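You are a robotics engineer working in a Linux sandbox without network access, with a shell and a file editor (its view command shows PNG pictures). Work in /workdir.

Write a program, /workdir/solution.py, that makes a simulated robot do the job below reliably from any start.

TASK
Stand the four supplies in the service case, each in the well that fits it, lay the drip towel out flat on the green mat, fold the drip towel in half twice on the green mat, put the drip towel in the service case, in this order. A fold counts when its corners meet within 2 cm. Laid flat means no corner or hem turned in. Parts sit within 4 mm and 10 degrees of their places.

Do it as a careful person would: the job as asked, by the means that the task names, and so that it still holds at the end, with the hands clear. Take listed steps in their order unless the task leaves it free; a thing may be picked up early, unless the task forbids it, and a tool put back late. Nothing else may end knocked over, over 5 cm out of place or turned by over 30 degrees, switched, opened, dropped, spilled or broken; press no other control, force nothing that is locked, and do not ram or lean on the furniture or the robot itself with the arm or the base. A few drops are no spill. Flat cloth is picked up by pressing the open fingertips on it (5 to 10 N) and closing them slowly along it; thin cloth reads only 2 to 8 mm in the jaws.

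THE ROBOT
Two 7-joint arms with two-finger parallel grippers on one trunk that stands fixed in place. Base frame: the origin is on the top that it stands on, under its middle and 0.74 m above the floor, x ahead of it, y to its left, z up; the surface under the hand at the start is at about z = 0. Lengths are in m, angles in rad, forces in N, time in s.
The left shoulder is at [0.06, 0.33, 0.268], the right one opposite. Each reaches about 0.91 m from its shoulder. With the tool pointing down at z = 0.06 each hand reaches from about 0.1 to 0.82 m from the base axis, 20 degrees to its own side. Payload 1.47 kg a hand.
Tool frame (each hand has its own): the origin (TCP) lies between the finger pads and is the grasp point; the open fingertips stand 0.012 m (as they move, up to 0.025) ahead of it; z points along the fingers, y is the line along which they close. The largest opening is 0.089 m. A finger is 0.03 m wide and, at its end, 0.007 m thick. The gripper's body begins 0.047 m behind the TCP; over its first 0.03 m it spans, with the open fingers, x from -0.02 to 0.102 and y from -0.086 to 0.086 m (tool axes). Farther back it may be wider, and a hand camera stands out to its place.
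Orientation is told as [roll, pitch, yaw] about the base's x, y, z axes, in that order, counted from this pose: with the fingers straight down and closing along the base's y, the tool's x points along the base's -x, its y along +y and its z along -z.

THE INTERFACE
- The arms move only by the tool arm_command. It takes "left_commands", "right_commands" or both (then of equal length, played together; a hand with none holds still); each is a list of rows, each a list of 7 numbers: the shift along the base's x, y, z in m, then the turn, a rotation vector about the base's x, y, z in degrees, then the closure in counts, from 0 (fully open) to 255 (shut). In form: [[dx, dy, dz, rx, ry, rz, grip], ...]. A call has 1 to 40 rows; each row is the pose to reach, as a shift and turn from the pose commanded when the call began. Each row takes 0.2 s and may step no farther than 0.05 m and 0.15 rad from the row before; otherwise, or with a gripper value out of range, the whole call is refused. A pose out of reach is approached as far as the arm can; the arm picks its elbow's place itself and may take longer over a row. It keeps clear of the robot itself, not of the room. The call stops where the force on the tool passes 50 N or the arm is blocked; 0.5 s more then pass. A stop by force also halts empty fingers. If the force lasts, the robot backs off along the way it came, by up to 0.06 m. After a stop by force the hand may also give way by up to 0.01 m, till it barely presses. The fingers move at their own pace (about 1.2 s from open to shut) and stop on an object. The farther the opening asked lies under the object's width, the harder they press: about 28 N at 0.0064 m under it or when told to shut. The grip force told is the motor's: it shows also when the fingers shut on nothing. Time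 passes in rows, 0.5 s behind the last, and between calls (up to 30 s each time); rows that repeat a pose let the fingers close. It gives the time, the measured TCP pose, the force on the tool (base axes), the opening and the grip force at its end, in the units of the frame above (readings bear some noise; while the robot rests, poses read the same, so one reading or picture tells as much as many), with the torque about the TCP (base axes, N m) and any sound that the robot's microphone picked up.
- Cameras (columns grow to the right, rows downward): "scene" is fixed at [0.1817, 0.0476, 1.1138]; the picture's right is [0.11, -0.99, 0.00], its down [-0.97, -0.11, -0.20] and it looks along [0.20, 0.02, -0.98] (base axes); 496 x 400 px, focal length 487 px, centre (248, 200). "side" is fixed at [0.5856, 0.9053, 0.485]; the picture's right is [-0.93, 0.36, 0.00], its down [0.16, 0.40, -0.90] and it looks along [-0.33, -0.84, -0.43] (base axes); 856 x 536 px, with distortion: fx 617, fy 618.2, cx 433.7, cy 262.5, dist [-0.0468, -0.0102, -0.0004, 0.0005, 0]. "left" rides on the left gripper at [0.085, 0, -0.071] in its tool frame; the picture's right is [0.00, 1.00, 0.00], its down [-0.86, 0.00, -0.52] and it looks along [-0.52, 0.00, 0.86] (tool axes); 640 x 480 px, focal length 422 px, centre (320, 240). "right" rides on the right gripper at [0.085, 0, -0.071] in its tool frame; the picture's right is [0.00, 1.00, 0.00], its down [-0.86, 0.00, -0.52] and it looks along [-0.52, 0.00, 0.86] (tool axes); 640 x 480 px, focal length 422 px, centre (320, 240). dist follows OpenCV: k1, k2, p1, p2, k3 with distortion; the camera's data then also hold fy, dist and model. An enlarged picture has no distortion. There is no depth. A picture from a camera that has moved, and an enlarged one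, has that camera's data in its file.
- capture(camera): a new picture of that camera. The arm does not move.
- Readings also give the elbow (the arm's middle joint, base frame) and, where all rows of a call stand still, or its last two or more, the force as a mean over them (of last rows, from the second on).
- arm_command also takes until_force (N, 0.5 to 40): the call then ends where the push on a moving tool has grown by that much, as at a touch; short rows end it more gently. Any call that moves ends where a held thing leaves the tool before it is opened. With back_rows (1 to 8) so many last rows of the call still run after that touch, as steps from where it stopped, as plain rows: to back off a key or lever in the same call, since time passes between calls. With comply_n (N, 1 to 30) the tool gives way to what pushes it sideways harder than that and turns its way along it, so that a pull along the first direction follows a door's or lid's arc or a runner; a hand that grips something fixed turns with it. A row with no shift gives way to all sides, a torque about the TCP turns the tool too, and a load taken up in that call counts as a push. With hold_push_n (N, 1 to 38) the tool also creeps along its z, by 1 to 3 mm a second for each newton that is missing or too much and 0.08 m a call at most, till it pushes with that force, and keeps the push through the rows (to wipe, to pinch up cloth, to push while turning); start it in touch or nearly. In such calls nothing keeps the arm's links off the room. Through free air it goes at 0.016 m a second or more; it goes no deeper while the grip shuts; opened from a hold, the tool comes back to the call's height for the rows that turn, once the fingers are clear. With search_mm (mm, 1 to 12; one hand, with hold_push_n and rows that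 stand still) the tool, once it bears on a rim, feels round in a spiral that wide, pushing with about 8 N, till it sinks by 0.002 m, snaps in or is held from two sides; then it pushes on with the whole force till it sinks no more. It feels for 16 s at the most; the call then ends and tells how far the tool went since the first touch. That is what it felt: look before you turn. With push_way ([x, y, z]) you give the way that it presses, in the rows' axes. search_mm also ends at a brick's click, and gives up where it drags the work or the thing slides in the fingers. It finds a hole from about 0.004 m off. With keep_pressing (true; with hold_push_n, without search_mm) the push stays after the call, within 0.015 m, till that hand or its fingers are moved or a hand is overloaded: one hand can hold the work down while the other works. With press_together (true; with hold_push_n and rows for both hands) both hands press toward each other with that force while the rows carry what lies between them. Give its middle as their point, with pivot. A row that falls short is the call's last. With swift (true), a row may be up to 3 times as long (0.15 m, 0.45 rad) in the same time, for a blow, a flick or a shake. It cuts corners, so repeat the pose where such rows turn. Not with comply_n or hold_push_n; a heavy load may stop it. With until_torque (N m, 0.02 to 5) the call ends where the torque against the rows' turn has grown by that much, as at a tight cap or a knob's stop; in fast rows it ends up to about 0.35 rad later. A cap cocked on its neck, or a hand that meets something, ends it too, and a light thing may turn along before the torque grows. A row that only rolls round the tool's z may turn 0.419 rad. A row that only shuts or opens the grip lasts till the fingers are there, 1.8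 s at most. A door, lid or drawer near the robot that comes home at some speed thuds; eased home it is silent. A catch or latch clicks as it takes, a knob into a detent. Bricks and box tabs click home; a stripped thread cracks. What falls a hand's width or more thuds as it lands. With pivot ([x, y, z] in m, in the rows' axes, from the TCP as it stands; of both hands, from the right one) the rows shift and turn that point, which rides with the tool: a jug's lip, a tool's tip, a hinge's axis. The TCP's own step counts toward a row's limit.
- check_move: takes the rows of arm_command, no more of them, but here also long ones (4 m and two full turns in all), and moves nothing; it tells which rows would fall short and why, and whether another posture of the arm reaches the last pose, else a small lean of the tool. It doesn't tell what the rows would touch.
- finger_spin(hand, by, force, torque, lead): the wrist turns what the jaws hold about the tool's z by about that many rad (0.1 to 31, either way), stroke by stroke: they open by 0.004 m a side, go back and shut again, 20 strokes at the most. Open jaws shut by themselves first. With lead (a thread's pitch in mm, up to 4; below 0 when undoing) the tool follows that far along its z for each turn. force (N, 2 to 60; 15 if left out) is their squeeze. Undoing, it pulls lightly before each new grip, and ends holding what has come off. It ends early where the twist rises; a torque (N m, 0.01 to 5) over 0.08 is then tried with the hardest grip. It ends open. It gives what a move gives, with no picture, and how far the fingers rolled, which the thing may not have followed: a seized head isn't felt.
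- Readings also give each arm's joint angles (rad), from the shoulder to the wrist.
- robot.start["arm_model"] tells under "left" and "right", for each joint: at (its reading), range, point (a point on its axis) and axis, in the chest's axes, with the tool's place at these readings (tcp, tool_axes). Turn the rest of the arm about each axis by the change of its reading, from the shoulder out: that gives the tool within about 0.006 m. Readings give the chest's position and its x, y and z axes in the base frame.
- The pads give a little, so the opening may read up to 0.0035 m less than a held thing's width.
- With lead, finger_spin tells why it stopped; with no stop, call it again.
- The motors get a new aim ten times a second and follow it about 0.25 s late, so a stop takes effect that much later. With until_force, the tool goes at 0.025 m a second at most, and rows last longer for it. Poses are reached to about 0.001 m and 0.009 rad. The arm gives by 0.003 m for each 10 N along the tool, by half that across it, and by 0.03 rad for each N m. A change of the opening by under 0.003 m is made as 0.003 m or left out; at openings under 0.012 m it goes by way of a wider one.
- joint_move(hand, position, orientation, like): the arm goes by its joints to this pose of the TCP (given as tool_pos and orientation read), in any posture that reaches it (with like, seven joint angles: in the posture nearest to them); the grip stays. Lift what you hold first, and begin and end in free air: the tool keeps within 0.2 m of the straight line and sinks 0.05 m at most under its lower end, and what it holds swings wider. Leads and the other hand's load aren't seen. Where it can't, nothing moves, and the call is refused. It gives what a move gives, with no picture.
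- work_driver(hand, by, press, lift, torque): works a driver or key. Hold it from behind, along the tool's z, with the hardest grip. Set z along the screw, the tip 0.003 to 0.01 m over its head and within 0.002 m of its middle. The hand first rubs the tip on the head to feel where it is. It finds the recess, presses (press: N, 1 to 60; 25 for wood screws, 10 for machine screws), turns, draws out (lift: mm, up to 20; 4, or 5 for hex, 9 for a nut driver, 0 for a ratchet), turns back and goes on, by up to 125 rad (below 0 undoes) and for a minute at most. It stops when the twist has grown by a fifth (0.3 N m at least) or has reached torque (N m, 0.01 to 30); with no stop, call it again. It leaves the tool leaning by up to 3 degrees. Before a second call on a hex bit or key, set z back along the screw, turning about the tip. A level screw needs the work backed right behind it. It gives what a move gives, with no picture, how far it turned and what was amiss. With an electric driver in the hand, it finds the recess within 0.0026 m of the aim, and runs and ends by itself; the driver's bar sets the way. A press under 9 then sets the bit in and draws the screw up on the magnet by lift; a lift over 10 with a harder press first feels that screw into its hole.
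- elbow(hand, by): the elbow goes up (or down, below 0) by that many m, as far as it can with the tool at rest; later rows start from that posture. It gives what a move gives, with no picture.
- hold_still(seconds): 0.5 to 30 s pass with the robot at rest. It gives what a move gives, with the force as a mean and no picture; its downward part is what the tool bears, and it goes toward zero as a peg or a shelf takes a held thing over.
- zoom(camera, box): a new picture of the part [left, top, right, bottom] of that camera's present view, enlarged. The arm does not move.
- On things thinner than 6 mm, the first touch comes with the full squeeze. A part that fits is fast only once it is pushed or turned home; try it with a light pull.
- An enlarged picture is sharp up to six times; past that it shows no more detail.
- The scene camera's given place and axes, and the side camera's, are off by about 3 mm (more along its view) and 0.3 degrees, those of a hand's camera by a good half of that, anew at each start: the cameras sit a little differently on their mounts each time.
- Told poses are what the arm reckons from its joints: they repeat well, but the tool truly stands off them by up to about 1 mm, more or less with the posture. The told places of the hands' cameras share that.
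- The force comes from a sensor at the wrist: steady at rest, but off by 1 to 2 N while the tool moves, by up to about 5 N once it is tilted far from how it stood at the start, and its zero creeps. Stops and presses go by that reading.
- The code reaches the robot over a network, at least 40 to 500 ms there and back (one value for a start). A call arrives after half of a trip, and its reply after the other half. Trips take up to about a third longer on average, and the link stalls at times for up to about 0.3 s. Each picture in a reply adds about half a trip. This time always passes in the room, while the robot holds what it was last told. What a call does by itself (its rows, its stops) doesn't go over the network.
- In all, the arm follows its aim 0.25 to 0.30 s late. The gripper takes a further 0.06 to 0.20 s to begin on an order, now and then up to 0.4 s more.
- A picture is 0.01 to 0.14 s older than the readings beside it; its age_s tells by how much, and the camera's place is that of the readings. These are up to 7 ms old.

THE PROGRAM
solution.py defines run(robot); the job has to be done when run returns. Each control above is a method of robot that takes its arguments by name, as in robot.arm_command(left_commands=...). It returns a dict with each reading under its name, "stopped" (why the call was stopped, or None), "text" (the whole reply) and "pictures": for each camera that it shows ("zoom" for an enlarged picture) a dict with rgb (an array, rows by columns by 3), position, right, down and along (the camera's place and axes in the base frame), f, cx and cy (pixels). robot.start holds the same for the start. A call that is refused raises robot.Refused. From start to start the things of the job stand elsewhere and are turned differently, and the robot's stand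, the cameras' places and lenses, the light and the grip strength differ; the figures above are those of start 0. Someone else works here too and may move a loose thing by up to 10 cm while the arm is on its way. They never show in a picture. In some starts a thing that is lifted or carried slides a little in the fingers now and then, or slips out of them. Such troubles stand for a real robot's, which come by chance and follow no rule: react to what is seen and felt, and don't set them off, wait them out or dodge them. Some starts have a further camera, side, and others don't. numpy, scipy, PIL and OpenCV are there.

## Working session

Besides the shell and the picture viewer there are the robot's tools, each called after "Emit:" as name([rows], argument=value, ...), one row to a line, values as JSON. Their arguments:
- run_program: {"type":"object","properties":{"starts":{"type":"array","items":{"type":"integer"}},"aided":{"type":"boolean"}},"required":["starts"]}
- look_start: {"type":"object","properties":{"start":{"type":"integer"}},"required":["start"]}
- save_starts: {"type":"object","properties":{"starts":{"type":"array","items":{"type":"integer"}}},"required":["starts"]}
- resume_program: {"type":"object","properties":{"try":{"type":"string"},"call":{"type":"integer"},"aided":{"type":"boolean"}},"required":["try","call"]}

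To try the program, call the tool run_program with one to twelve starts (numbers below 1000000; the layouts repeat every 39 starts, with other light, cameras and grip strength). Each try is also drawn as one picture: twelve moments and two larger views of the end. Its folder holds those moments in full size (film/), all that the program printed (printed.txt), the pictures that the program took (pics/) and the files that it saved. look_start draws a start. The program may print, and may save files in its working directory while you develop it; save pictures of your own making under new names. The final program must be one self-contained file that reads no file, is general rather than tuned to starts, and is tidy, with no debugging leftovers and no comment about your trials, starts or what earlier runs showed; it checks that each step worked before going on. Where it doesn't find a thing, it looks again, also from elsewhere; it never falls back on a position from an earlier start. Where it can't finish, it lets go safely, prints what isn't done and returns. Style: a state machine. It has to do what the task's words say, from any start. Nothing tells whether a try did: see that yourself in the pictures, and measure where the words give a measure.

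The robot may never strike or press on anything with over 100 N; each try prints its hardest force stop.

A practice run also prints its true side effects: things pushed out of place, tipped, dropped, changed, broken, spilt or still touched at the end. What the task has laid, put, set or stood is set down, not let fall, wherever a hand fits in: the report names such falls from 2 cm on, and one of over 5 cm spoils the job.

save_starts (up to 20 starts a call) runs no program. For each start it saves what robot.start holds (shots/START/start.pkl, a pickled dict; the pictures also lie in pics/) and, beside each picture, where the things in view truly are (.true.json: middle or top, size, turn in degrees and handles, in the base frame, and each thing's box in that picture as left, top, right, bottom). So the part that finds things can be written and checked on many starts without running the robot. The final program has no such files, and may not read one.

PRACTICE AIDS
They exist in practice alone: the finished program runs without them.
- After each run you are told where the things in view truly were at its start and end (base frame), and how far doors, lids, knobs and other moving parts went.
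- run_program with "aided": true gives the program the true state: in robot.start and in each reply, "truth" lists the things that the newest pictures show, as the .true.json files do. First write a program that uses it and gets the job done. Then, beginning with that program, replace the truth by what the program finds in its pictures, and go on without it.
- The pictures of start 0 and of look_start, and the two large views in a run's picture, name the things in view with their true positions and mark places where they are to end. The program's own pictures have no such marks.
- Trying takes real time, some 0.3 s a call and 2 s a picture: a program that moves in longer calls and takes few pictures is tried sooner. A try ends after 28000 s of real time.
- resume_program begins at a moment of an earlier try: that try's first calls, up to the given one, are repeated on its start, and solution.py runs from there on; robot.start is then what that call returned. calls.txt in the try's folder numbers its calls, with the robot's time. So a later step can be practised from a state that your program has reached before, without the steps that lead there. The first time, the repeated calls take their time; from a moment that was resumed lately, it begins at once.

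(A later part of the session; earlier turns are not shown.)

View /workdir/runs/047_start516522/rp0.png

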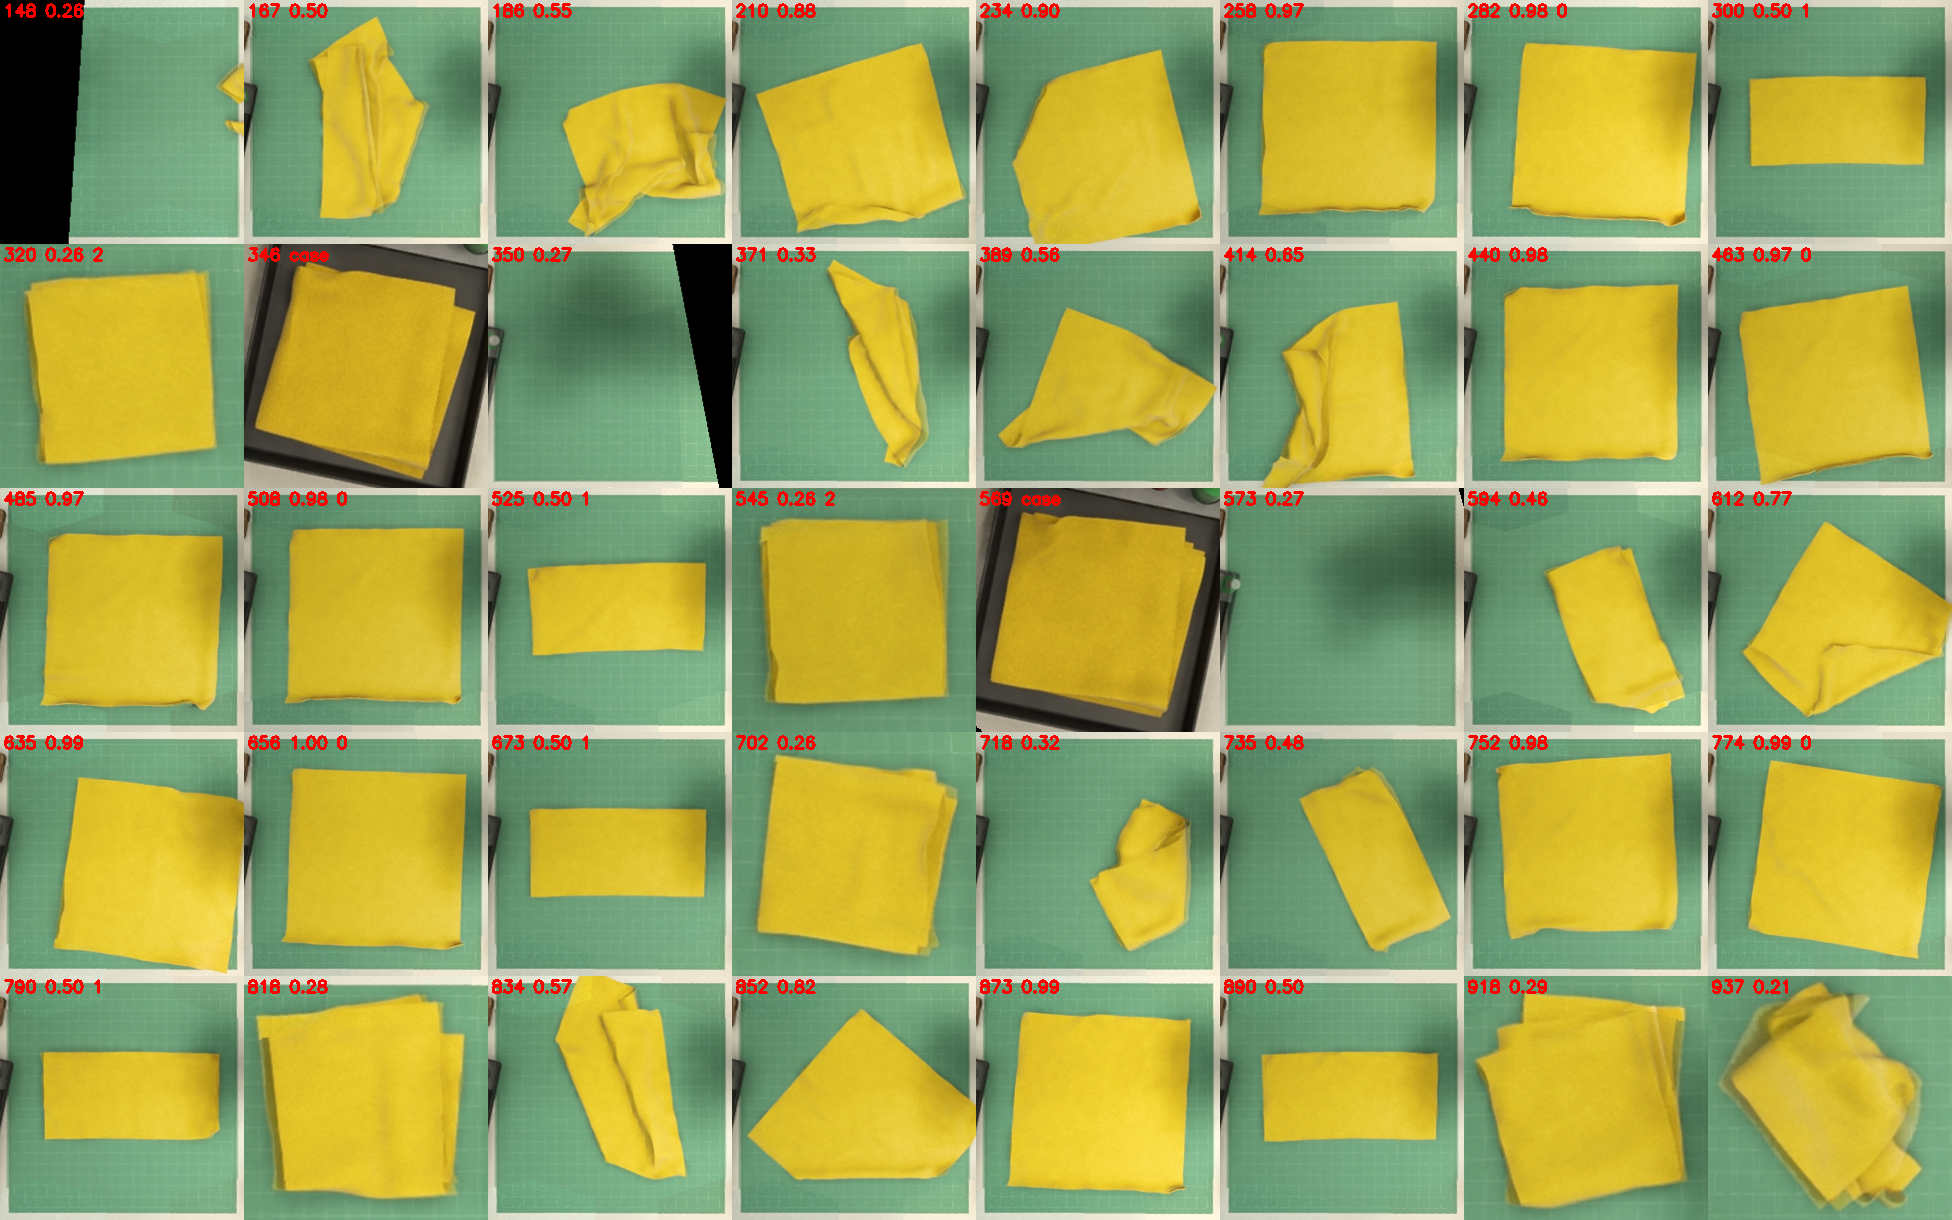

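View /workdir/runs/047_start516522/rp1.png

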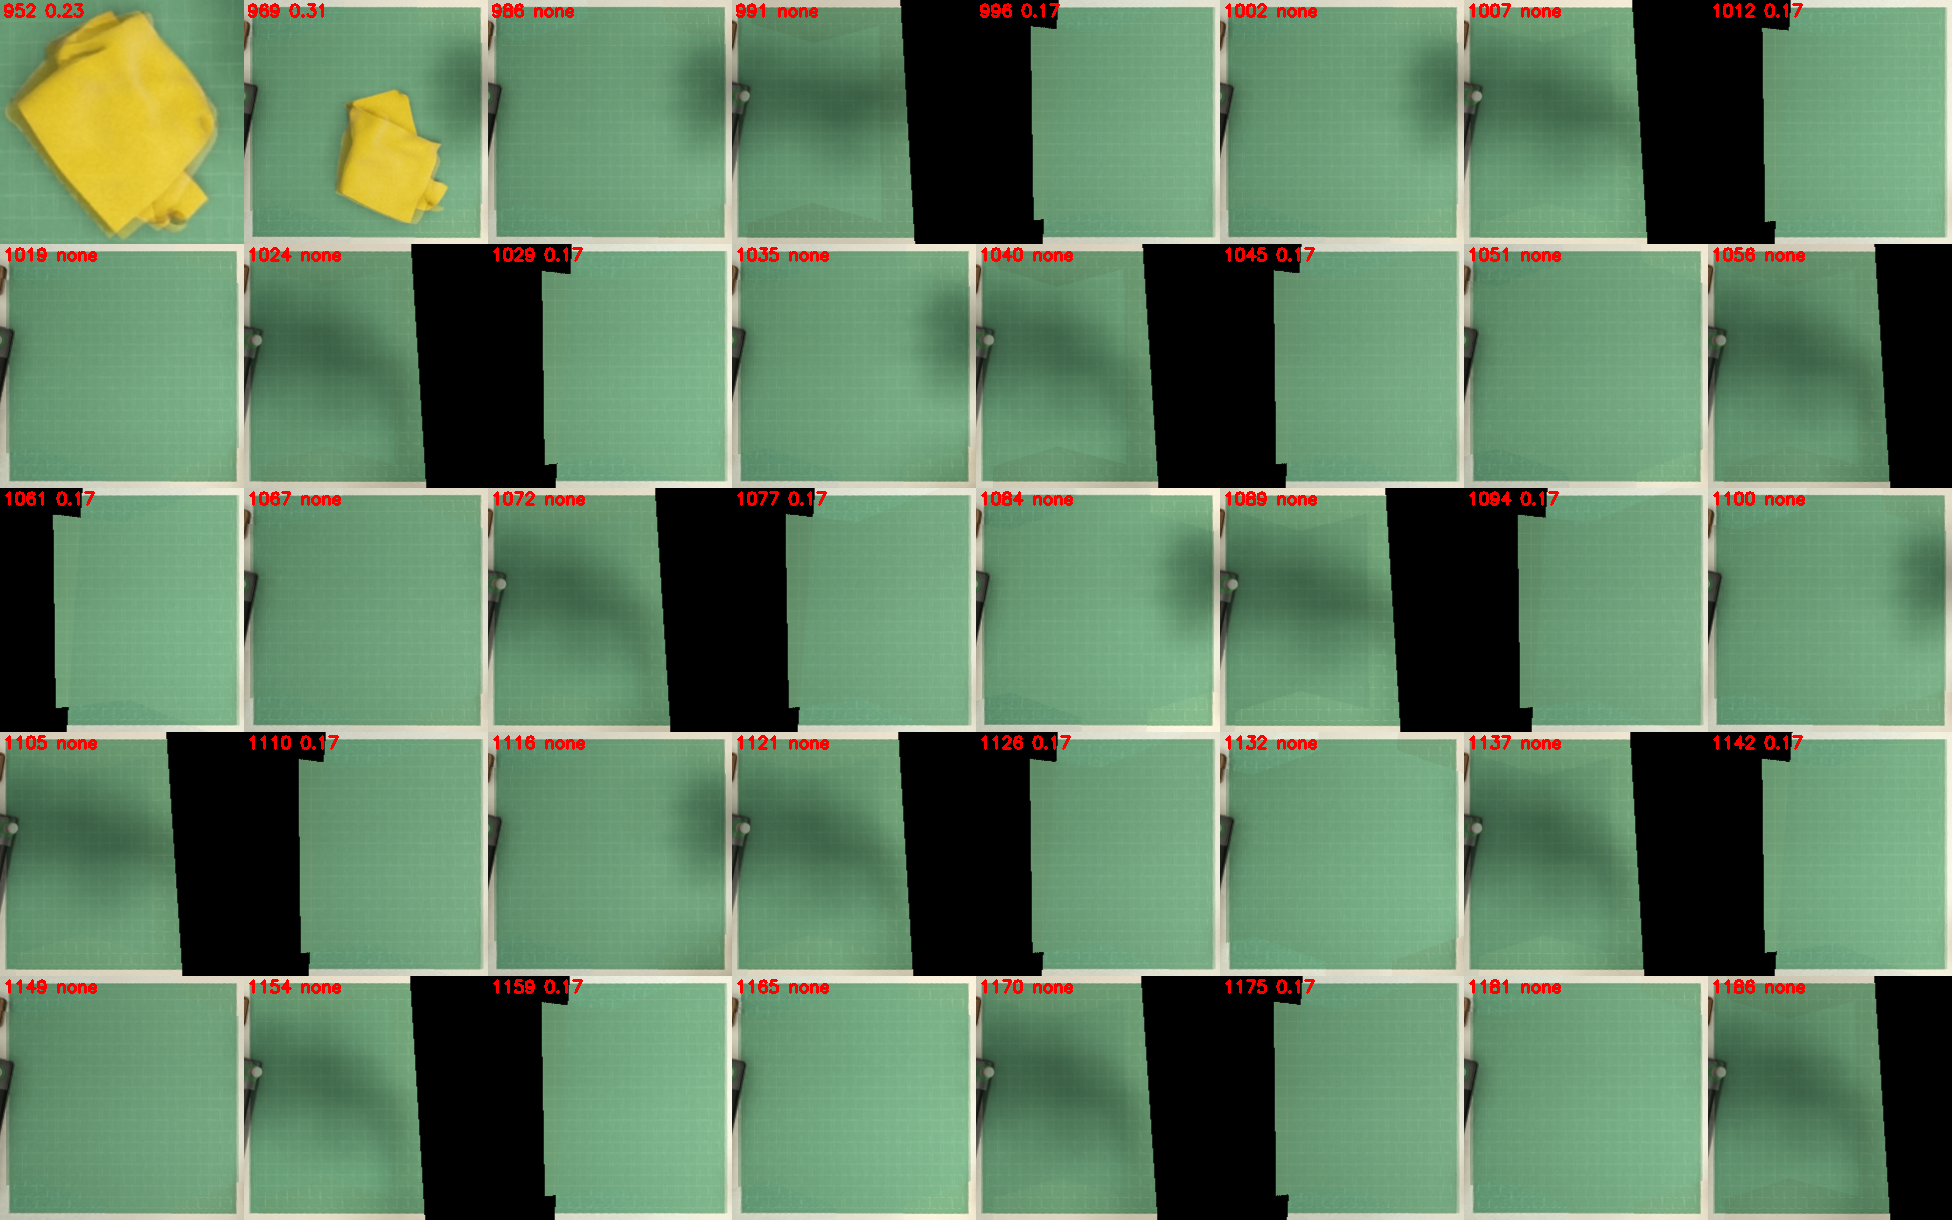

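```bash
cd /workdir; cat src/g_towel.py
```

```text
# ---------------------------------------------------------------- the towel's shape

TOWEL = 0.313                     # side of the towel
STRIP_SIZE = vec(0.159, 0.316)    # the towel folded once, and twice
FOLDED_SIZE = vec(0.16, 0.16)
SCRAP_TRAY = vec(0.095, 0.103)    # a tray of the towel's colour
CORNER_BERTH = 0.058              # pinches keep this far from the corners, which would stay creased
NARROWEST_HOLD = 0.112            # least distance between the two hands
WIDEST_HOLD = 0.215
WIDEST_SWING = np.radians(125)    # turned farther, the arms would cross
FLIP_GAIN = 0.2                   # a towel laid on its other face comes to lie smoother
CURL_COST = 0.8                   # a curled corner tucks under if it leads face down, and stays if laid as before
HEM_LINE = 3.1                    # a hem lying on the towel is this much sharper than the weave
HEM_INSET = 0.013
HEM_OPENING = 0.044


class Pinch(NamedTuple):
    """Where to take the cloth, the line along which the fingers close, and their opening."""
    point: np.ndarray
    way: np.ndarray
    opening: float
    splay: float = 0.0            # extra lean of the wrist away from the other hand
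    rake: float = 0.0             # more of that, only while the cloth is taken
    slack: float = 0.003          # the hand then comes this much nearer, as taut cloth pulls out of the grip

    def yaws(self):
        return [heading(self.way) + sense * np.pi / 2 for sense in (1, -1)]


class Hold(NamedTuple):
    """Pinches for both hands, and how they swing round to lay the towel, perhaps on its other face."""
    cost: float
    pinches: tuple
    swing: float
    flips: bool
    one_hem: bool


class Shape:
    """The towel as it lies, with places along its rim and how unlike a bare hem each is."""
    STRIDE = 4

    def __init__(self, outline, relief):
        self.outline, self.relief = outline, relief
        points, stride = outline.points, self.STRIDE
        self.points = ndimage.uniform_filter1d(points, 4 * stride + 1, axis=0, mode="wrap")[::stride]
        chords = np.roll(points, -2 * stride, 0) - np.roll(points, 2 * stride, 0)
        self.inward = np.array([perp(unit(chord)) for chord in chords[::stride]])
        heights = relief(self.points[:, None] + vec(0.008, 0.015, 0.025, 0.035, 0.045)[:, None] * self.inward[:, None])
        excess = np.clip(heights - 0.0032, 0, 0.012) / 0.004
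        self.thickness = ndimage.uniform_filter1d(excess @ vec(0.3, 0.3, 0.2, 0.15, 0.05), 3, mode="wrap")
        corners = np.reshape(outline.tips(), (-1, 2))
        berth = np.linalg.norm(self.points[:, None] - corners, axis=2).min(1, initial=TOWEL)
        bend = np.abs(outline.bends(0.016))[::stride]
        self.costs = (self.thickness + np.clip((CORNER_BERTH - berth) / 0.012, 0, None) ** 2
                      + 4 * np.clip(bend - 0.2, 0, None) ** 2)

    def pinch(self, index, inset=HEM_INSET):
        return Pinch(self.points[index] + inset * self.inward[index], self.inward[index], HEM_OPENING)

    def single_pinches(self, insets):
        """Pinches that lie apart at each of these distances from the rim, the best first."""
        chosen = []
        for index in np.argsort(self.costs):
            if all(norm(self.points[index] - self.points[other]) > 0.04 for other in chosen):
                chosen.append(index)
        pinches = [self.pinch(index, inset) for inset in insets for index in chosen[:6]]
        return [pinch for pinch in pinches if self.outline.covers(pinch.point + HEM_INSET * pinch.way)]

    def curled_corners(self, facing):
        """The trailing corners of the all but open towel that fall short, as they curl up."""
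        outline, corners = self.outline, self.outline.box.corners()
        trailing = (corners - outline.centre) @ along(facing) > 0
        return corners[trailing & (outline.corner_gaps() > 0.014) & (outline.area > 0.9 * TOWEL ** 2)]

    def holds(self, facing):
        """Unlike pairs of pinches by which to hang the towel and lay it toward `facing`, the best first."""
        count, curled, found, chosen = len(self.points), self.curled_corners(facing), [], []
        sites = np.flatnonzero(self.costs < 2.5)
        for i, j in itertools.permutations(sites, 2):
            span, steps = norm(self.points[j] - self.points[i]), (j - i) % count
            if not (NARROWEST_HOLD < span < WIDEST_HOLD and steps < count / 2):
                continue
            between = np.arange(i, i + steps) % count
            inward = perp(unit(self.points[j] - self.points[i]))
            bow = np.abs((self.points[between] - self.points[i]) @ inward).max()
            cost = self.costs[i] + self.costs[j] + self.thickness[between].mean() + 10 * max(0, 0.195 - span)
            cost += np.clip((bow - 0.012) / 0.015, 0, 1.5)
            leading = np.sum((curled - self.points[i]) @ inward < TOWEL / 2)
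            for flips in (False, True):
                swing = wrap(facing - heading(inward) + flips * np.pi)
                if abs(swing) < WIDEST_SWING:
                    extra = CURL_COST * leading - FLIP_GAIN if flips else CURL_COST * len(curled) * max(0, np.cos(swing))
                    found.append((cost + 0.15 * swing ** 2 + extra, i, j, swing, flips, bow < 0.02))
        for cost, i, j, swing, flips, one_hem in sorted(found):
            key = np.r_[self.points[i], self.points[j], flips]
            if all(np.abs(key - other).max() > 0.028 for other in chosen):
                chosen.append(key)
                yield Hold(cost, (self.pinch(i), self.pinch(j)), swing, flips, one_hem)

    def middle_pinch(self, across, sense, inset, opening):
        """A pinch midway along one of the two sides that run along `across`.

        What the side lacks of the towel's length is taken to lie in its bumps.
        """
        centre, outward = self.outline.box.centre, sense * perp(across)
        a, b = ((self.outline.points - centre) @ np.array([across, outward]).T).T
        side = np.median(b[(b > 0) & (np.abs(a) < 0.025)])
        band = np.abs(b - side + 0.028) < 0.014
        low, high = np.median(a[band & (a < 0)]), np.median(a[band & (a > 0)])
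        line = centre + np.linspace(low + 0.008, high - 0.008, 60)[:, None] * across + (side - 0.028) * outward
        heights = self.relief(line)
        bumps = np.clip(heights - np.median(heights) - 0.001, 0, 0.012).reshape(2, -1) ** 2
        share = (bumps[1].sum() - bumps[0].sum()) / (bumps.sum() + 2e-5)
        lack = TOWEL - (high - low)
        middle = (low + high) / 2 + (share * lack / 2 if 0 < lack < 0.04 else 0.0)
        dbg('middle', round(high - low, 4), round(share, 2))
        return Pinch(centre + middle * across + (side - inset) * outward, across, opening)


# ---------------------------------------------------------------- handling the towel

PINCH_FORCE = 7.0
HOVER = 0.13
TOUCH = 0.031                     # tool height at which half-open fingertips are just off the table
DOUBLE_LOOP = (0.0031, 0.0075)    # a loop of doubled cloth reads this in the jaws; a bunch reads more
LIFTED = 0.075
LAID = 0.046                      # tool height at which held cloth is let go
NEAREST_LAY = 0.24                # least x at which the hands lay cloth down
PAST_EDGE = 0.27                  # this far ahead of the mat's middle, cloth hangs clear of the table
TRAIL = 0.07                      # towed cloth turns like a trailer of this length
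STRETCH = 0.012                   # each hand moves this far out as the open towel lands, to draw it smooth
SCOOP_INSET = (0.021, 0.025)      # pinned nearer its fold, the folded towel slides; farther in, it bunches
OVER_WALL = 0.088                 # tool height at which towed cloth crosses the case's wall


class Stage(NamedTuple):
    """A waypoint of held cloth: the hold's middle, the share of its swing done, the wrists' lean, the hands' spread."""
    middle: np.ndarray
    height: float
    share: float = 1.0
    lean: np.ndarray = vec(0, 0)
    stretch: float = 0.0


def tips(point, height, yaw, lean):
    """The tool pose whose fingertips are over the point."""
    return tool(at(point + 0.02 * lean, height), yaw, lean)


def pinning(pose, way, openings):
    """The pose, and the poses that keep the rear fingertip in its place while the other one opens along `way`."""
    sense = np.sign(pose.R[:2, 1] @ way)
    return [pose] + [pose.shifted(pose.R @ vec(0, sense * (opening - openings[0]) / 2,
                                               finger_reach(openings[0]) - finger_reach(opening))) for opening in openings]


def hoist(middle, target, top, lean=vec(0, 0)):
    """Stages that lift the cloth and swing it round on the way to hang over `target`."""
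    return [Stage(middle, 0.19, 0.0)] + [
        Stage(middle + share * (target - middle), min(top, 0.19 + 0.45 * share), share, share * lean)
        for share in np.linspace(0.2, 1, 5)]


def draw_down(start, end, depth, height=LAID, lead=0.0, stretch=0.0):
    """Stages that draw cloth hanging `depth` deep from over `start` down to `end`; the wrists lead by an angle."""
    way = unit(end - start)
    return [Stage(start + 0.65 * (end - start), height + 0.2 * depth, 1, min(max(lead, 0), 0.6) * way),
            Stage(start + 0.93 * (end - start), height + 0.01, 1, lead * way), Stage(end, height, 1, lead * way, stretch)]


def tow(start, outward, tray, way):
    """Stages that tow cloth round a bend and over a wall into the tray; each share is the cloth's turn in rad.

    If the way leads toward the supplies, the wrist leans back from them at the end.
    """
    back = 0.35 * min(0.0, way @ perp(along(tray.angle)))
    gate, end = tray.centre - 0.16 * way, tray.centre + 0.062 * way
    pull = 0.45 * norm(gate - start)
    bend = BPoly(np.array([start, start + pull * outward, gate - pull * way, gate])[:, None], (0, 1))
    points = np.vstack([bend(np.linspace(0, 1, 25)[1:]), np.linspace(gate, end, 16)[1:]])
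    stages, tail = [], start - TRAIL * outward
    for point in points:
        tail = point - TRAIL * unit(point - tail)
        height = np.interp(norm(point - end), (0, 0.04, 0.13, 0.22, 0.3), (0.04, 0.05, OVER_WALL, OVER_WALL, 0.065))
        lean = np.interp(norm(point - end), (0.03, 0.15), (back, 0)) * way
        stages.append(Stage(point, height, wrap(heading(point - tail) - heading(outward)), lean))
    return stages[2::3]


class TowelWork:
    """Looks at the towel and handles it."""

    def __init__(self, body):
        self.body = body
        self.mat = None
        self.scrap_tray = None

    def watch(self, centre):
        """The hands step aside and look at the table round `centre`."""
        body = self.body
        for hand in sorted(HANDS, key=lambda h: -SIDE[h] * (body.pose(h).p[1] - centre[1])):
            side = SIDE[hand]
            eyes = [vec(0.4, centre[1] + side * out, 0.5) for out in (0.18, 0.28, 0.38, 0.48, 0.1)]
            body.go_to(hand, [camera_pose(eye, at(centre, 0) + vec(0, side * 0.03, 0), vec(0, -side))
                              for eye in eyes])
        if min(body.opening(hand) for hand in HANDS) < 0.085:
            body.grip(HANDS, 0)
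        return body.pictures(HANDS)

    def step_aside(self, hand):
        side, place = SIDE[hand], vec(0.42, SIDE[hand] * 0.52, 0.36)
        if norm(self.body.pose(hand).p - place) > 0.01:
            self.body.go_to(hand, [tool(place, side * yaw, vec(-0.3, side * 0.3)) for yaw in (1.6, 2.4)])

    def align_cameras(self, overview):
        """Looks at the mat from several sides with each hand, to learn just how the cameras sit."""
        body = self.body
        centre = find_mat([overview]).centre
        body.keep_near(centre)
        looks = {hand: [view] for hand, view in zip(HANDS, self.watch(centre))}
        for hand, side in SIDE.items():
            self.step_aside(OTHER[hand])
            for eye, aim, tops in (((0.06, 0.03, 0.44), (0.0, -0.03), ((0, 1), (0.5, 1), (1, 0.5))),
                                   ((0.07, 0.0, 0.31), (0.07, 0.0), ((1, 0), (1, 0.4), (-1, 0)))):
                mirror = vec(1, side, 1)
                body.go_to(hand, [camera_pose(at(centre, 0) + mirror * eye, at(centre + mirror[:2] * aim, 0),
                                              mirror[:2] * top) for top in tops])
                looks[hand].append(body.picture(hand))
        body.mounts, self.mat = calibrate(looks, find_mat([looks[hand][0] for hand in HANDS]))

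    def outline(self, views):
        patch, seen = colour_map(views, yellow, 0.003)
        cells = map_points(0)[..., :2]
        patch &= self.mat.local(cells)[..., 0] < self.mat.size[0] / 2 + 0.035
        patch = ndimage.binary_fill_holes(patch)
        score, tray = find_box(patch, SCRAP_TRAY)
        if score > 0.68 and self.mat.beyond(tray.centre) > 0.03:
            self.scrap_tray = tray
            self.body.obstacles["scrap tray"] = tray.wall_balls(0.025)
        if self.scrap_tray:
            patch &= self.scrap_tray.beyond(cells) > 0.01
        patch = patch.astype(np.uint8)
        core = largest_blob(cv2.morphologyEx(patch, cv2.MORPH_OPEN, disc(0.01)))
        if core.sum() * MAP_CELL ** 2 < 0.012:
            raise Setback("the towel is not in view")
        blob = largest_blob(patch & cv2.dilate(core, disc(0.022)))
        dbg('survey', views)
        return Outline(blob), seen[cv2.dilate(blob, disc(0.005)) > 0].all()

    def find_towel(self, centre):
        for _ in range(3):
            views = self.watch(centre)
            outline, whole = self.outline(views)
            if whole:
                break
            centre = outline.centre
        return Shape(outline, Relief(views, self.mat, outline.points))

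    def lane(self):
        """How far left of the mat's middle to lay the open towel: clear of the case, and where both hands reach."""
        half = self.mat.size[1] / 2
        room = min(half, self.mat.local(self.body.obstacles["case"][:, :2])[:, 1].min() - 0.015)
        spare = max(0.0, (room + half - TOWEL) / 2 - 0.02)
        return np.clip(-self.mat.centre[1], (room - half) / 2 - spare, (room - half) / 2 + spare)

    def carry_paths(self, pinches, stages, swing, eases=(0.5, 1.0)):
        """For each hand, the ways to come down on its pinch, carry it through the stages, and leave."""
        middle = np.mean([pinch.point for pinch in pinches.values()], axis=0)
        choices = {hand: [] for hand in pinches}
        for hand, pinch in pinches.items():
            span, elbow_room = norm(pinch.point - middle), self.body.arms[hand].elbow_room
            splay = pinch.splay + (np.clip(6 * (0.1 - span), 0, 0.26) if span else 0.0)
            narrow = splay > 0.1
            for ease, yaw in itertools.product(eases, pinch.yaws()):
                lean = (splay + pinch.rake) * unit(pinch.point - middle) + (not narrow) * ease * elbow_room(pinch.point)
                most = 0.28 + pinch.splay + pinch.rake
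                lean = np.clip(lean @ perp(pinch.way), -most, most) * perp(pinch.way)
                path = [tips(pinch.point, z, yaw, lean) for z in (HOVER, TOUCH + 0.015 * norm(lean), LIFTED)]
                for stage in stages:
                    out = along(heading(pinch.point - middle) + stage.share * swing)
                    point = stage.middle + max(span - pinch.slack + stage.stretch, 0) * out
                    room = ease * elbow_room(point)
                    room = 2 * (room @ perp(out)) * perp(out) if narrow else room
                    lean = stage.lean + (splay + (1 - stage.share) * pinch.rake) * out + room
                    path.append(tips(point, stage.height, yaw + stage.share * swing, lean))
                back = path[-1].shifted(-0.035 * path[-1].R[:, 2])
                choices[hand].append(path + [back, back.at_height(HOVER)])
        return choices

    def lay_stages(self, middle, depth, end, slant=0.0, lean=0.59, **landing):
        """Stages that hang the towel past the table's edge and draw it in, till the hold is at `end`.

        Its hem thus slides up over the edge, and no corner lands on its tip and tucks under.
        """
        end = max(end[0], NEAREST_LAY - self.mat.centre[0]), end[1]
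        far = self.mat.place(PAST_EDGE, end[1] + np.tan(slant) * (PAST_EDGE - end[0]))
        top, lean = depth + 0.045, -lean * along(self.mat.angle)
        return (hoist(middle, far, top, lean) + [Stage(far, top - 0.075, 1, lean)]
                + draw_down(far, self.mat.place(*end), depth, **landing))

    def plan_lay(self, pinches, swing, depth, end, slant=0.0, **landing):
        stages = self.lay_stages((pinches[0].point + pinches[1].point) / 2, depth, end, slant, **landing)
        leftward = perp(along(self.mat.angle - swing))
        pinches = dict(zip(HANDS, sorted(pinches, key=lambda pinch: -pinch.point @ leftward)))
        return self.body.plan(self.carry_paths(pinches, stages, wrap(swing + slant))), pinches

    def touch_down(self, paths):
        """Lowers the hands to the cloth, the last part by feel."""
        if self.body.move({hand: [path[0].raised(0.022)] for hand, path in paths.items()}, 0.025):
            raise Setback("a hand met something on its way to the towel")
        self.body.move(paths, 0.005, until_force=8.0)

    def pinch_up(self, plan, pinches):
        """Presses the fingertips on the cloth, closes them, and lifts it a little."""
        body, grip = self.body, closure(max(pinch.opening for pinch in pinches.values()))
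        body.grips.update(dict.fromkeys(pinches, grip))
        self.touch_down(plan.leg(1, 2, pinches))
        body.grip(pinches, *[grip] * 4, SHUT, SHUT, hold_push_n=PINCH_FORCE)
        body.haul(plan.leg(2, 3, pinches), 0.025)
        dbg('pinched', list(pinches))
        self.check_hold(pinches)

    def check_hold(self, hands):
        if min(self.body.opening(hand) for hand in hands) < 0.0007:
            raise Setback("the towel is not in the fingers")

    def bring(self, plan):
        """Takes the pinched cloth through the air and draws it down."""
        self.body.haul(plan.leg(2, -6))
        dbg('hung', list(plan.paths))
        self.body.haul(plan.leg(-6, -2), 0.03)

    def let_go(self, plan):
        dbg('letgo', list(plan.paths))
        self.body.grip(plan.paths, closure(0.03))
        self.body.run(plan.leg(-2, None), 0.025, tolerance=0.04)

    def turn_out(self):
        """Strokes out the hem that the hands have just laid; in each, one finger pins the cloth and the other sweeps."""
        body, way = self.body, along(self.mat.angle)
        left, right = (body.pose(hand).p[:2] for hand in HANDS)
        choices = {}
        for hand in HANDS:
            out = SIDE[hand] * unit(left - right)
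            pin = (left + right) / 2 + np.clip(norm(left - right) / 2, 0.09, 0.1) * out + 0.042 * way
            ease = np.clip(body.arms[hand].elbow_room(pin) @ out, -0.28, 0.28)
            choices[hand] = [[tips(pin - run * way, z, yaw, lean * out + tilt * way) for run, z in
                              ((0, HOVER), (0, TOUCH + 0.002 + 0.015 * abs(lean)), (0.044, 0.02), (0.044, HOVER))]
                             for lean, tilt in ((ease, 0.0), (ease, 0.12), (ease / 2 + 0.1, 0.12))
                             for yaw in Pinch(pin, way, 0).yaws()]
        plan = body.plan(choices, bias=0.4)
        dbg('turn out', plan.cost)
        if plan is NO_PLAN:
            return
        body.enter(plan)
        body.grips.update(dict.fromkeys(HANDS, closure(0.008)))
        self.touch_down(plan.leg(1, 2))
        dbg('pinned')
        openings = [0.008] * 4 + list(np.linspace(0.008, FULL_OPENING, 11)) + [FULL_OPENING]
        rows = {hand: pinning(body.pose(hand), -way, openings) for hand in HANDS}
        body.command(rows, [closure(opening) for opening in openings], hold_push_n=2.5)
        dbg('swept')
        body.move({hand: [body.pose(hand).at_height(HOVER)] for hand in HANDS}, 0.03)

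    def carry(self, plan, pinches):
        self.body.enter(plan)
        self.pinch_up(plan, pinches)
        self.bring(plan)
        self.let_go(plan)

    def draw_out(self, shape, tray, skip):
        """Hangs the towel from one hand and draws it onto the mat, so that a corner trails behind.

        In the tray both fingers are set well on the cloth, as one on the bare floor would shove the case.
        """
        things = np.vstack(list(self.body.obstacles.values()))[:, :2]
        insets = (0.06, 0.075, 0.045) if tray.beyond(shape.outline.centre) < 0 else (HEM_INSET, 0.045, 0.075)
        pinches = shape.single_pinches(insets)
        for pinch, hand in itertools.product(pinches[skip:] + pinches[:skip], HANDS[::-1]):
            if SIDE[hand] * pinch.point[1] < -0.2 or np.linalg.norm(things - pinch.point, axis=1).min() < 0.04:
                continue
            self.step_aside(OTHER[hand])
            paths = []
            for slant, left in ((0.42, -0.08), (0.2, -0.02), (-0.42, 0.05), (0.2, -0.1)):
                stages = self.lay_stages(pinch.point, 0.35, (-0.13, self.lane() + left), slant, 0.75)
                swing = wrap(self.mat.angle + slant - heading(pinch.way))
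                paths += self.carry_paths({hand: pinch}, stages, swing)[hand]
            plan = self.body.plan({hand: paths}, bias=0.25)
            if plan is not NO_PLAN:
                dbg('act draw', [pinch])
                return self.carry(plan, {hand: pinch})
        raise Setback("neither hand reaches the towel")

    def spread(self, shape, worst, skip):
        """Hangs the towel from both hands and lays it on the mat; returns the hold, if one is good enough."""
        lane = self.lane()
        for hold in itertools.islice(shape.holds(self.mat.angle), skip, skip + 12):
            if hold.cost > worst:
                break
            middle = (hold.pinches[0].point + hold.pinches[1].point) / 2
            aside = 0.6 * (middle - shape.outline.centre) @ perp(along(self.mat.angle - hold.swing))
            ends = ([((-0.115, lane + np.clip(aside, -0.04, 0.04)), 0.0)] if hold.one_hem
                    else [((-0.11, lane - 0.06), 0.35), ((-0.1, lane + 0.01), 0.0)])
            splays = (0.0, 0.2) if norm(middle - hold.pinches[0].point) > 0.075 else (0.0,)
            plan, pinches = handiest(
                self.plan_lay([pinch._replace(splay=splay) for pinch in hold.pinches], hold.swing, TOWEL, *end,
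                              stretch=STRETCH) for splay in splays for end in ends)
            dbg('spread plan', round(hold.cost, 2), 'FT'[int(hold.one_hem)] + 'nf'[hold.flips], round(np.degrees(hold.swing)), round(plan.cost, 1))
            if plan is not NO_PLAN:
                dbg('act spread', pinches.values())
                self.carry(plan, pinches)
                if hold.one_hem and hold.flips:
                    self.turn_out()
                return hold
        return None

    def fold_once(self, shape):
        """Lifts the flat towel by its middle line and lays it doubled, the fold toward the robot.

        Far to the right it is laid nearer and a little turned, so that both hands reach it for the next fold.
        """
        angle, lane = shape.outline.box.angle, self.lane()
        remote = max(0.0, -0.12 - self.mat.place(0.0, lane)[1])
        pinches = [shape.middle_pinch(along(angle), sense, 0.022, 0.034) for sense in (1, -1)]
        plan, pinches = handiest(
            self.plan_lay(pinches, self.mat.angle - angle, TOWEL / 2, (-0.06 - 0.35 * remote, lane + 0.13 * remote + left),
                          -1.6 * remote, height=0.035) for left in (0.0, -0.02, 0.02))
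        dbg('act fold', pinches.values())
        self.carry(plan, pinches)

    def fold_again(self, shape):
        """Lifts the doubled towel by its middle line and lays it down in four layers.

        The hand on the first fold raises a ridge in both layers; the other hand closes on that ridge.
        The wrists lead as it is laid, since a sharp bend at the fingers would shift the layers.
        """
        body, angle = self.body, shape.outline.box.angle
        near = shape.middle_pinch(perp(along(angle)), 1, 0.012, 0.034)._replace(slack=-0.002)
        far = shape.middle_pinch(perp(along(angle)), -1, 0.028, 0.05)._replace(slack=-0.002, rake=0.17)

        def lays(lead):
            for left, sense in itertools.product((0.0, 0.06, -0.06, 0.03, 0.09), (1, -1)):
                yield self.plan_lay([near, far], self.mat.angle - angle + sense * np.pi / 2, TOWEL / 2, (0.035, left),
                                    height=0.04, lead=lead)

        plan, pinches = handiest((handiest(lays(lead), 5.5) for lead in (0.7, 0.5)), 10.0)
        dbg('act fold2', pinches.values())
        first, second = sorted(HANDS, key=lambda hand: pinches[hand].point[0])
        body.enter(plan)
        self.pinch_up(plan, {first: pinches[first]})
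        if not self.holds_all_layers(first):
            body.run(plan.leg(1, 2, [first]), 0.025)
            self.pinch_up(plan, {first: pinches[first]})
        for lift, opening, press in ((0.0, 0.05, {}), (0.025, 0.05, {}), (0.0, 0.044, {"hold_push_n": 4.0})):
            if lift:
                body.haul({first: [body.pose(first).raised(lift)]}, 0.025)
            body.grip([second], closure(opening))
            body.haul(plan.leg(1, 2, [second]), 0.025)
            dbg('ridge', [second])
            body.grip([second], *[closure(opening)] * 3 * len(press), SHUT, **press)
            dbg('pinched', [second])
            if self.holds_all_layers(second):
                break
        self.check_hold(HANDS)
        self.bring(plan)
        self.let_go(plan)

    def holds_all_layers(self, hand):
        return DOUBLE_LOOP[0] < self.body.opening(hand) < DOUBLE_LOOP[1]

    def stow(self, shape, tray, depth):
        """Takes the folded towel by its last fold and tows it in over a wall of the compartment."""
        body, inward = self.body, along(shape.outline.box.angle)
        fold, hems = (shape.middle_pinch(perp(inward), sense, 0.0, 0.0).point for sense in (1, -1))
        inset = np.clip((hems - fold) @ inward - depth, *SCOOP_INSET)
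        pinch = Pinch(fold + inset * inward, inward, inset + 0.014)
        ways = sorted((along(tray.angle + quarter * np.pi / 2) for quarter in (0, 2, -1)),
                      key=lambda way: -way @ along(self.mat.angle + 1.8))
        self.step_aside("right")
        aside, tilt = at(-inward * pinch.opening / 2, 0), turn(-0.1 * at(perp(inward), 0))
        paths = [[Pose(pose.p + aside, tilt @ pose.R) for pose in path[:2]] + path[2:] for way in ways[:2] for path in
                 self.carry_paths({"left": pinch}, tow(pinch.point, -inward, tray, way), 1.0, (0, 0.5, 1))["left"]]
        walls = body.obstacles.pop("case")
        plan = body.plan({"left": paths}, bias=0.3)
        body.obstacles["case"] = walls
        dbg('act stow', [pinch])
        body.enter(plan)
        body.grips["left"] = closure(pinch.opening)
        self.touch_down(plan.leg(1, 2))
        self.scoop(pinch)
        dbg('pinched', ['left'])
        self.lift_edge(pinch, plan.paths["left"][2])
        body.haul(plan.leg(3, -4), 0.03)
        body.haul(plan.leg(-4, -2), 0.008)        # slowly, while the loose hems slide off the wall
        self.let_go(plan)

    def scoop(self, pinch):
        """Closes the left hand on a folded edge; it follows its fingers, so the one on the cloth pins all layers."""
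        body = self.body
        openings = [pinch.opening] * 4 + list(np.linspace(pinch.opening, 0.014, 7)) + [0.0] * 3
        rows = [body.pose("left").shifted(at(pinch.way * (pinch.opening - opening) / 2, 0)) for opening in openings]
        body.command({"left": rows[:1] + rows}, [closure(opening) for opening in openings], hold_push_n=6.0)

    def lift_edge(self, pinch, goal):
        """Lifts the scooped edge by stages; if layers slip out, lays it back where it was."""
        body, low = self.body, self.body.pose("left").raised(0.004)
        for pose in (low.raised(0.005), low.raised(0.017), goal):
            body.haul({"left": [pose]}, 0.025)
            if not self.holds_all_layers("left"):
                body.move({"left": [low]}, 0.01)
                openings = (0.0, 0.014, 0.022)
                body.command({"left": pinning(low, -pinch.way, openings)}, [closure(opening) for opening in openings])
                body.move({"left": [body.pose("left").at_height(HOVER)]}, 0.02)
                raise Setback("the fingers did not catch all layers cleanly")

    def lies_in(self, tray):
        """Looks down on the compartment, and tells if the towel lies folded within its walls."""
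        aim = at(tray.centre, 0)
        self.body.go_to("left", [camera_pose(aim + vec(ahead, 0, 0.42), aim, vec(x, y))
                                 for ahead in (0.03, 0.09) for y in (-1, 1) for x in (0, -0.5, 0.5)])
        self.body.grip(["left"], 0)
        view = self.body.picture("left")
        outline, whole = self.outline([view])
        dbg('lies in', whole, tray.beyond(outline.points).max(), outline.box.size, outline.area / TOWEL ** 2, sharpest_line(view, outline))
        return (whole and tray.beyond(outline.points).max() < 0.009 and outline.fills(FOLDED_SIZE, 0.012, 0.0125, 0.0105)
                and sharpest_line(view, outline) < HEM_LINE)
```

```bash
cd /workdir; cat src/h_job.py; cat mk.sh
```

```text
# ---------------------------------------------------------------- the job

SCOOP_DEPTHS = (0.1395, 0.136, 0.138)     # how far from its hems the folded towel is pinned, attempt by attempt


class State(enum.Enum):
    ORIENT = enum.auto()
    SURVEY = enum.auto()
    STAND = enum.auto()
    INSPECT = enum.auto()
    FLATTEN = enum.auto()
    FOLD_ONCE = enum.auto()
    FOLD_AGAIN = enum.auto()
    STOW = enum.auto()
    CONFIRM = enum.auto()
    DONE = enum.auto()


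class Job:
    """The state machine. Each state does one step, or checks the last one, and names the next state."""

    def __init__(self, robot):
        self.body = Body(robot)
        self.supplies = SupplyWork(self.body)
        self.towel = TowelWork(self.body)
        self.visits = collections.Counter()
        self.setbacks = 0
        self.towel_place = None
        self.shape = None
        self.folds = None         # how often the flat towel is known to be folded; None till it lies flat
        self.tries = 0            # attempts at the next step since the towel came to lie as it does
        self.draws = 0            # one-handed draws since the towel was last spread with both hands
        self.misses = 0           # attempts at flattening that came to nothing, in a row

    def states(self):
        """For each state: its step, where to go on after a setback, and how often it may be entered."""
        return {State.ORIENT: (self.orient, State.ORIENT, 3),
                State.SURVEY: (self.survey, State.SURVEY, 30),
                State.STAND: (self.stand, State.SURVEY, 24),
                State.INSPECT: (self.inspect, State.INSPECT, 130),
                State.FLATTEN: (self.flatten, State.INSPECT, 80),
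                State.FOLD_ONCE: (self.fold_once, State.INSPECT, 20),
                State.FOLD_AGAIN: (self.fold_again, State.INSPECT, 18),
                State.STOW: (self.stow, State.INSPECT, 24),
                State.CONFIRM: (self.confirm, State.INSPECT, 20)}

    def run(self):
        state = State.ORIENT
        while state is not State.DONE:
            step, fallback, limit = self.states()[state]
            self.visits[state] += 1
            dbg('state', state.name, self)
            if self.visits[state] > limit:
                self.let_go()
                print(f"Not done: {'; '.join(self.left_to_do())}.")
                return
            try:
                state = step()
            except (Setback, ValueError, cv2.error) as setback:
                dbg('SETBACK', setback)
                print(f"Setback in {state.name}: {setback}.")
                self.setbacks, state = self.setbacks + 1, fallback
                self.let_go()
        print("Done: the supplies stand in their wells and the folded towel lies in the case.")

    def left_to_do(self):
        towel_steps = ["lay the towel flat", "fold it once", "fold it again", "put it in the case"]
        return ([f"stand the {supply.name} in its well" for supply in self.supplies.waiting()]
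                + towel_steps[0 if self.folds is None else self.folds + 1:])

    def let_go(self):
        """Sets down whatever cloth the hands hold, opens them and lifts them clear."""
        body = self.body
        holding = [hand for hand in HANDS if self.shape and body.grips[hand] == SHUT]
        with contextlib.suppress(Setback):
            if holding:
                middle = np.mean([body.pose(hand).p for hand in holding], axis=0)
                shift = at(self.towel.mat.place(0.0, -0.03) - middle[:2], 0) * (middle[2] > LIFTED + 0.01)
                over = {hand: body.pose(hand).shifted(shift) for hand in holding}
                body.move({hand: [pose, pose.at_height(min(pose.p[2], LAID))] for hand, pose in over.items()}, 0.03)
        for hand in HANDS:
            with contextlib.suppress(Setback):
                if body.pose(hand).p[2] < HOVER or body.grips[hand] == SHUT:
                    body.grip([hand], closure(max(body.opening(hand) + RELEASE_ROOM, 0.025)))
                    body.move({hand: [body.pose(hand).at_height(max(body.pose(hand).p[2], HOVER + 0.04))]}, 0.02)

    def orient(self):
        """Finds the mat and learns how the hand cameras sit."""
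        if self.visits[State.ORIENT] > 1:
            for hand in HANDS:
                self.towel.step_aside(hand)
        self.towel.align_cameras(View(self.body.robot.capture(camera="scene")["pictures"]["scene"]))
        self.towel_place = self.towel.mat.place(0.0, -0.25)
        return State.SURVEY

    def survey(self):
        """Finds the case and the supplies."""
        self.towel.step_aside("right")
        self.supplies.survey(self.towel.mat, max(0, self.setbacks - 1))
        if self.supplies.waiting():
            return State.STAND
        self.body.obstacles.update(self.supplies.obstacles())
        return State.INSPECT

    def stand(self):
        seen = [supply for supply in self.supplies.waiting() if supply.name in self.supplies.things]
        if not seen:
            raise Setback("a supply is not in view")
        self.supplies.stand(seen[self.setbacks % len(seen)])
        return State.SURVEY

    def inspect(self):
        """Looks at the towel, and so checks the last thing done to it."""
        towel = self.towel
        place, self.towel_place = self.towel_place, towel.mat.place(0.0, 0.25 * (self.visits[State.INSPECT] % 3 - 1))
        self.shape = towel.find_towel(place)
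        self.towel_place, outline = towel.mat.place(0.0, -0.03), self.shape.outline
        dbg('inspected', self)
        on_mat = towel.mat.beyond(outline.points).max() < 0.008
        if on_mat and outline.area > 0.967 * TOWEL ** 2 and outline.fills(vec(TOWEL, TOWEL), 0.006, 0.014, 0.0165):
            folds = 0
        elif on_mat and self.folds in (0, 1) and outline.fills(STRIP_SIZE, 0.006, 0.008, 0.019):
            folds = 1
        elif on_mat and self.folds in (1, 2) and outline.fills(FOLDED_SIZE, 0.008, (0.008, 0.0125), 0.0138):
            folds = 2
        else:
            folds = None
        self.tries = self.tries + 1 if folds == self.folds else 0
        self.folds = folds if self.tries < 3 else None
        return {None: State.FLATTEN, 0: State.FOLD_ONCE, 1: State.FOLD_AGAIN, 2: State.STOW}[self.folds]

    def find_compartment(self, lookout=0):
        self.supplies.survey(self.towel.mat, lookout)
        self.body.obstacles.update(self.supplies.obstacles())
        return self.supplies.compartment()

    def flatten(self):
        """Spreads the towel by a hem if one shows well enough; otherwise draws it out to bring one up.

        After a miss the best places to take it are passed over.
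        """
        outline, tray = self.shape.outline, self.supplies.compartment()
        skip, self.misses = self.misses % 4 * 2, self.misses + 1
        worst = 3.4 + 0.9 * self.draws + 10 * max(0, outline.area / TOWEL ** 2 - 0.6)
        if tray.beyond(outline.points).min() < -0.02:
            tray = self.find_compartment()
        elif self.visits[State.FLATTEN] > 1 and self.towel.spread(self.shape, worst, skip):
            self.draws = self.misses = 0
            return State.INSPECT
        self.draws += 1
        self.towel.draw_out(self.shape, tray, skip)
        self.misses = 0
        return State.INSPECT

    def fold_once(self):
        self.towel.fold_once(self.shape)
        return State.INSPECT

    def fold_again(self):
        self.towel.fold_again(self.shape)
        return State.INSPECT

    def stow(self):
        self.towel.stow(self.shape, self.find_compartment(), SCOOP_DEPTHS[self.tries])
        return State.CONFIRM

    def confirm(self):
        """Checks that the towel lies folded inside the case."""
        tray = self.find_compartment(self.visits[State.CONFIRM] - 1)
        self.folds, self.towel_place = None, tray.centre - vec(0, 0.15)
        dbg('confirmed', self)
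        return State.DONE if self.towel.lies_in(tray) else State.INSPECT


def run(robot):
    Job(robot).run()
#!/bin/bash
# mk.sh EXP : dev build;  mk.sh : final build
cd /workdir
if [ -n "$1" ]; then cat src/[a-z]_*.py dev/harness.py dev/$1.py > solution.py
else cat src/[a-z]_*.py | grep -v '^\s*dbg(' > solution.py; fi
cat src/[a-z]_*.py dev/harness.py > dev/core.py
python3 -m py_compile solution.py && wc -l solution.py
```

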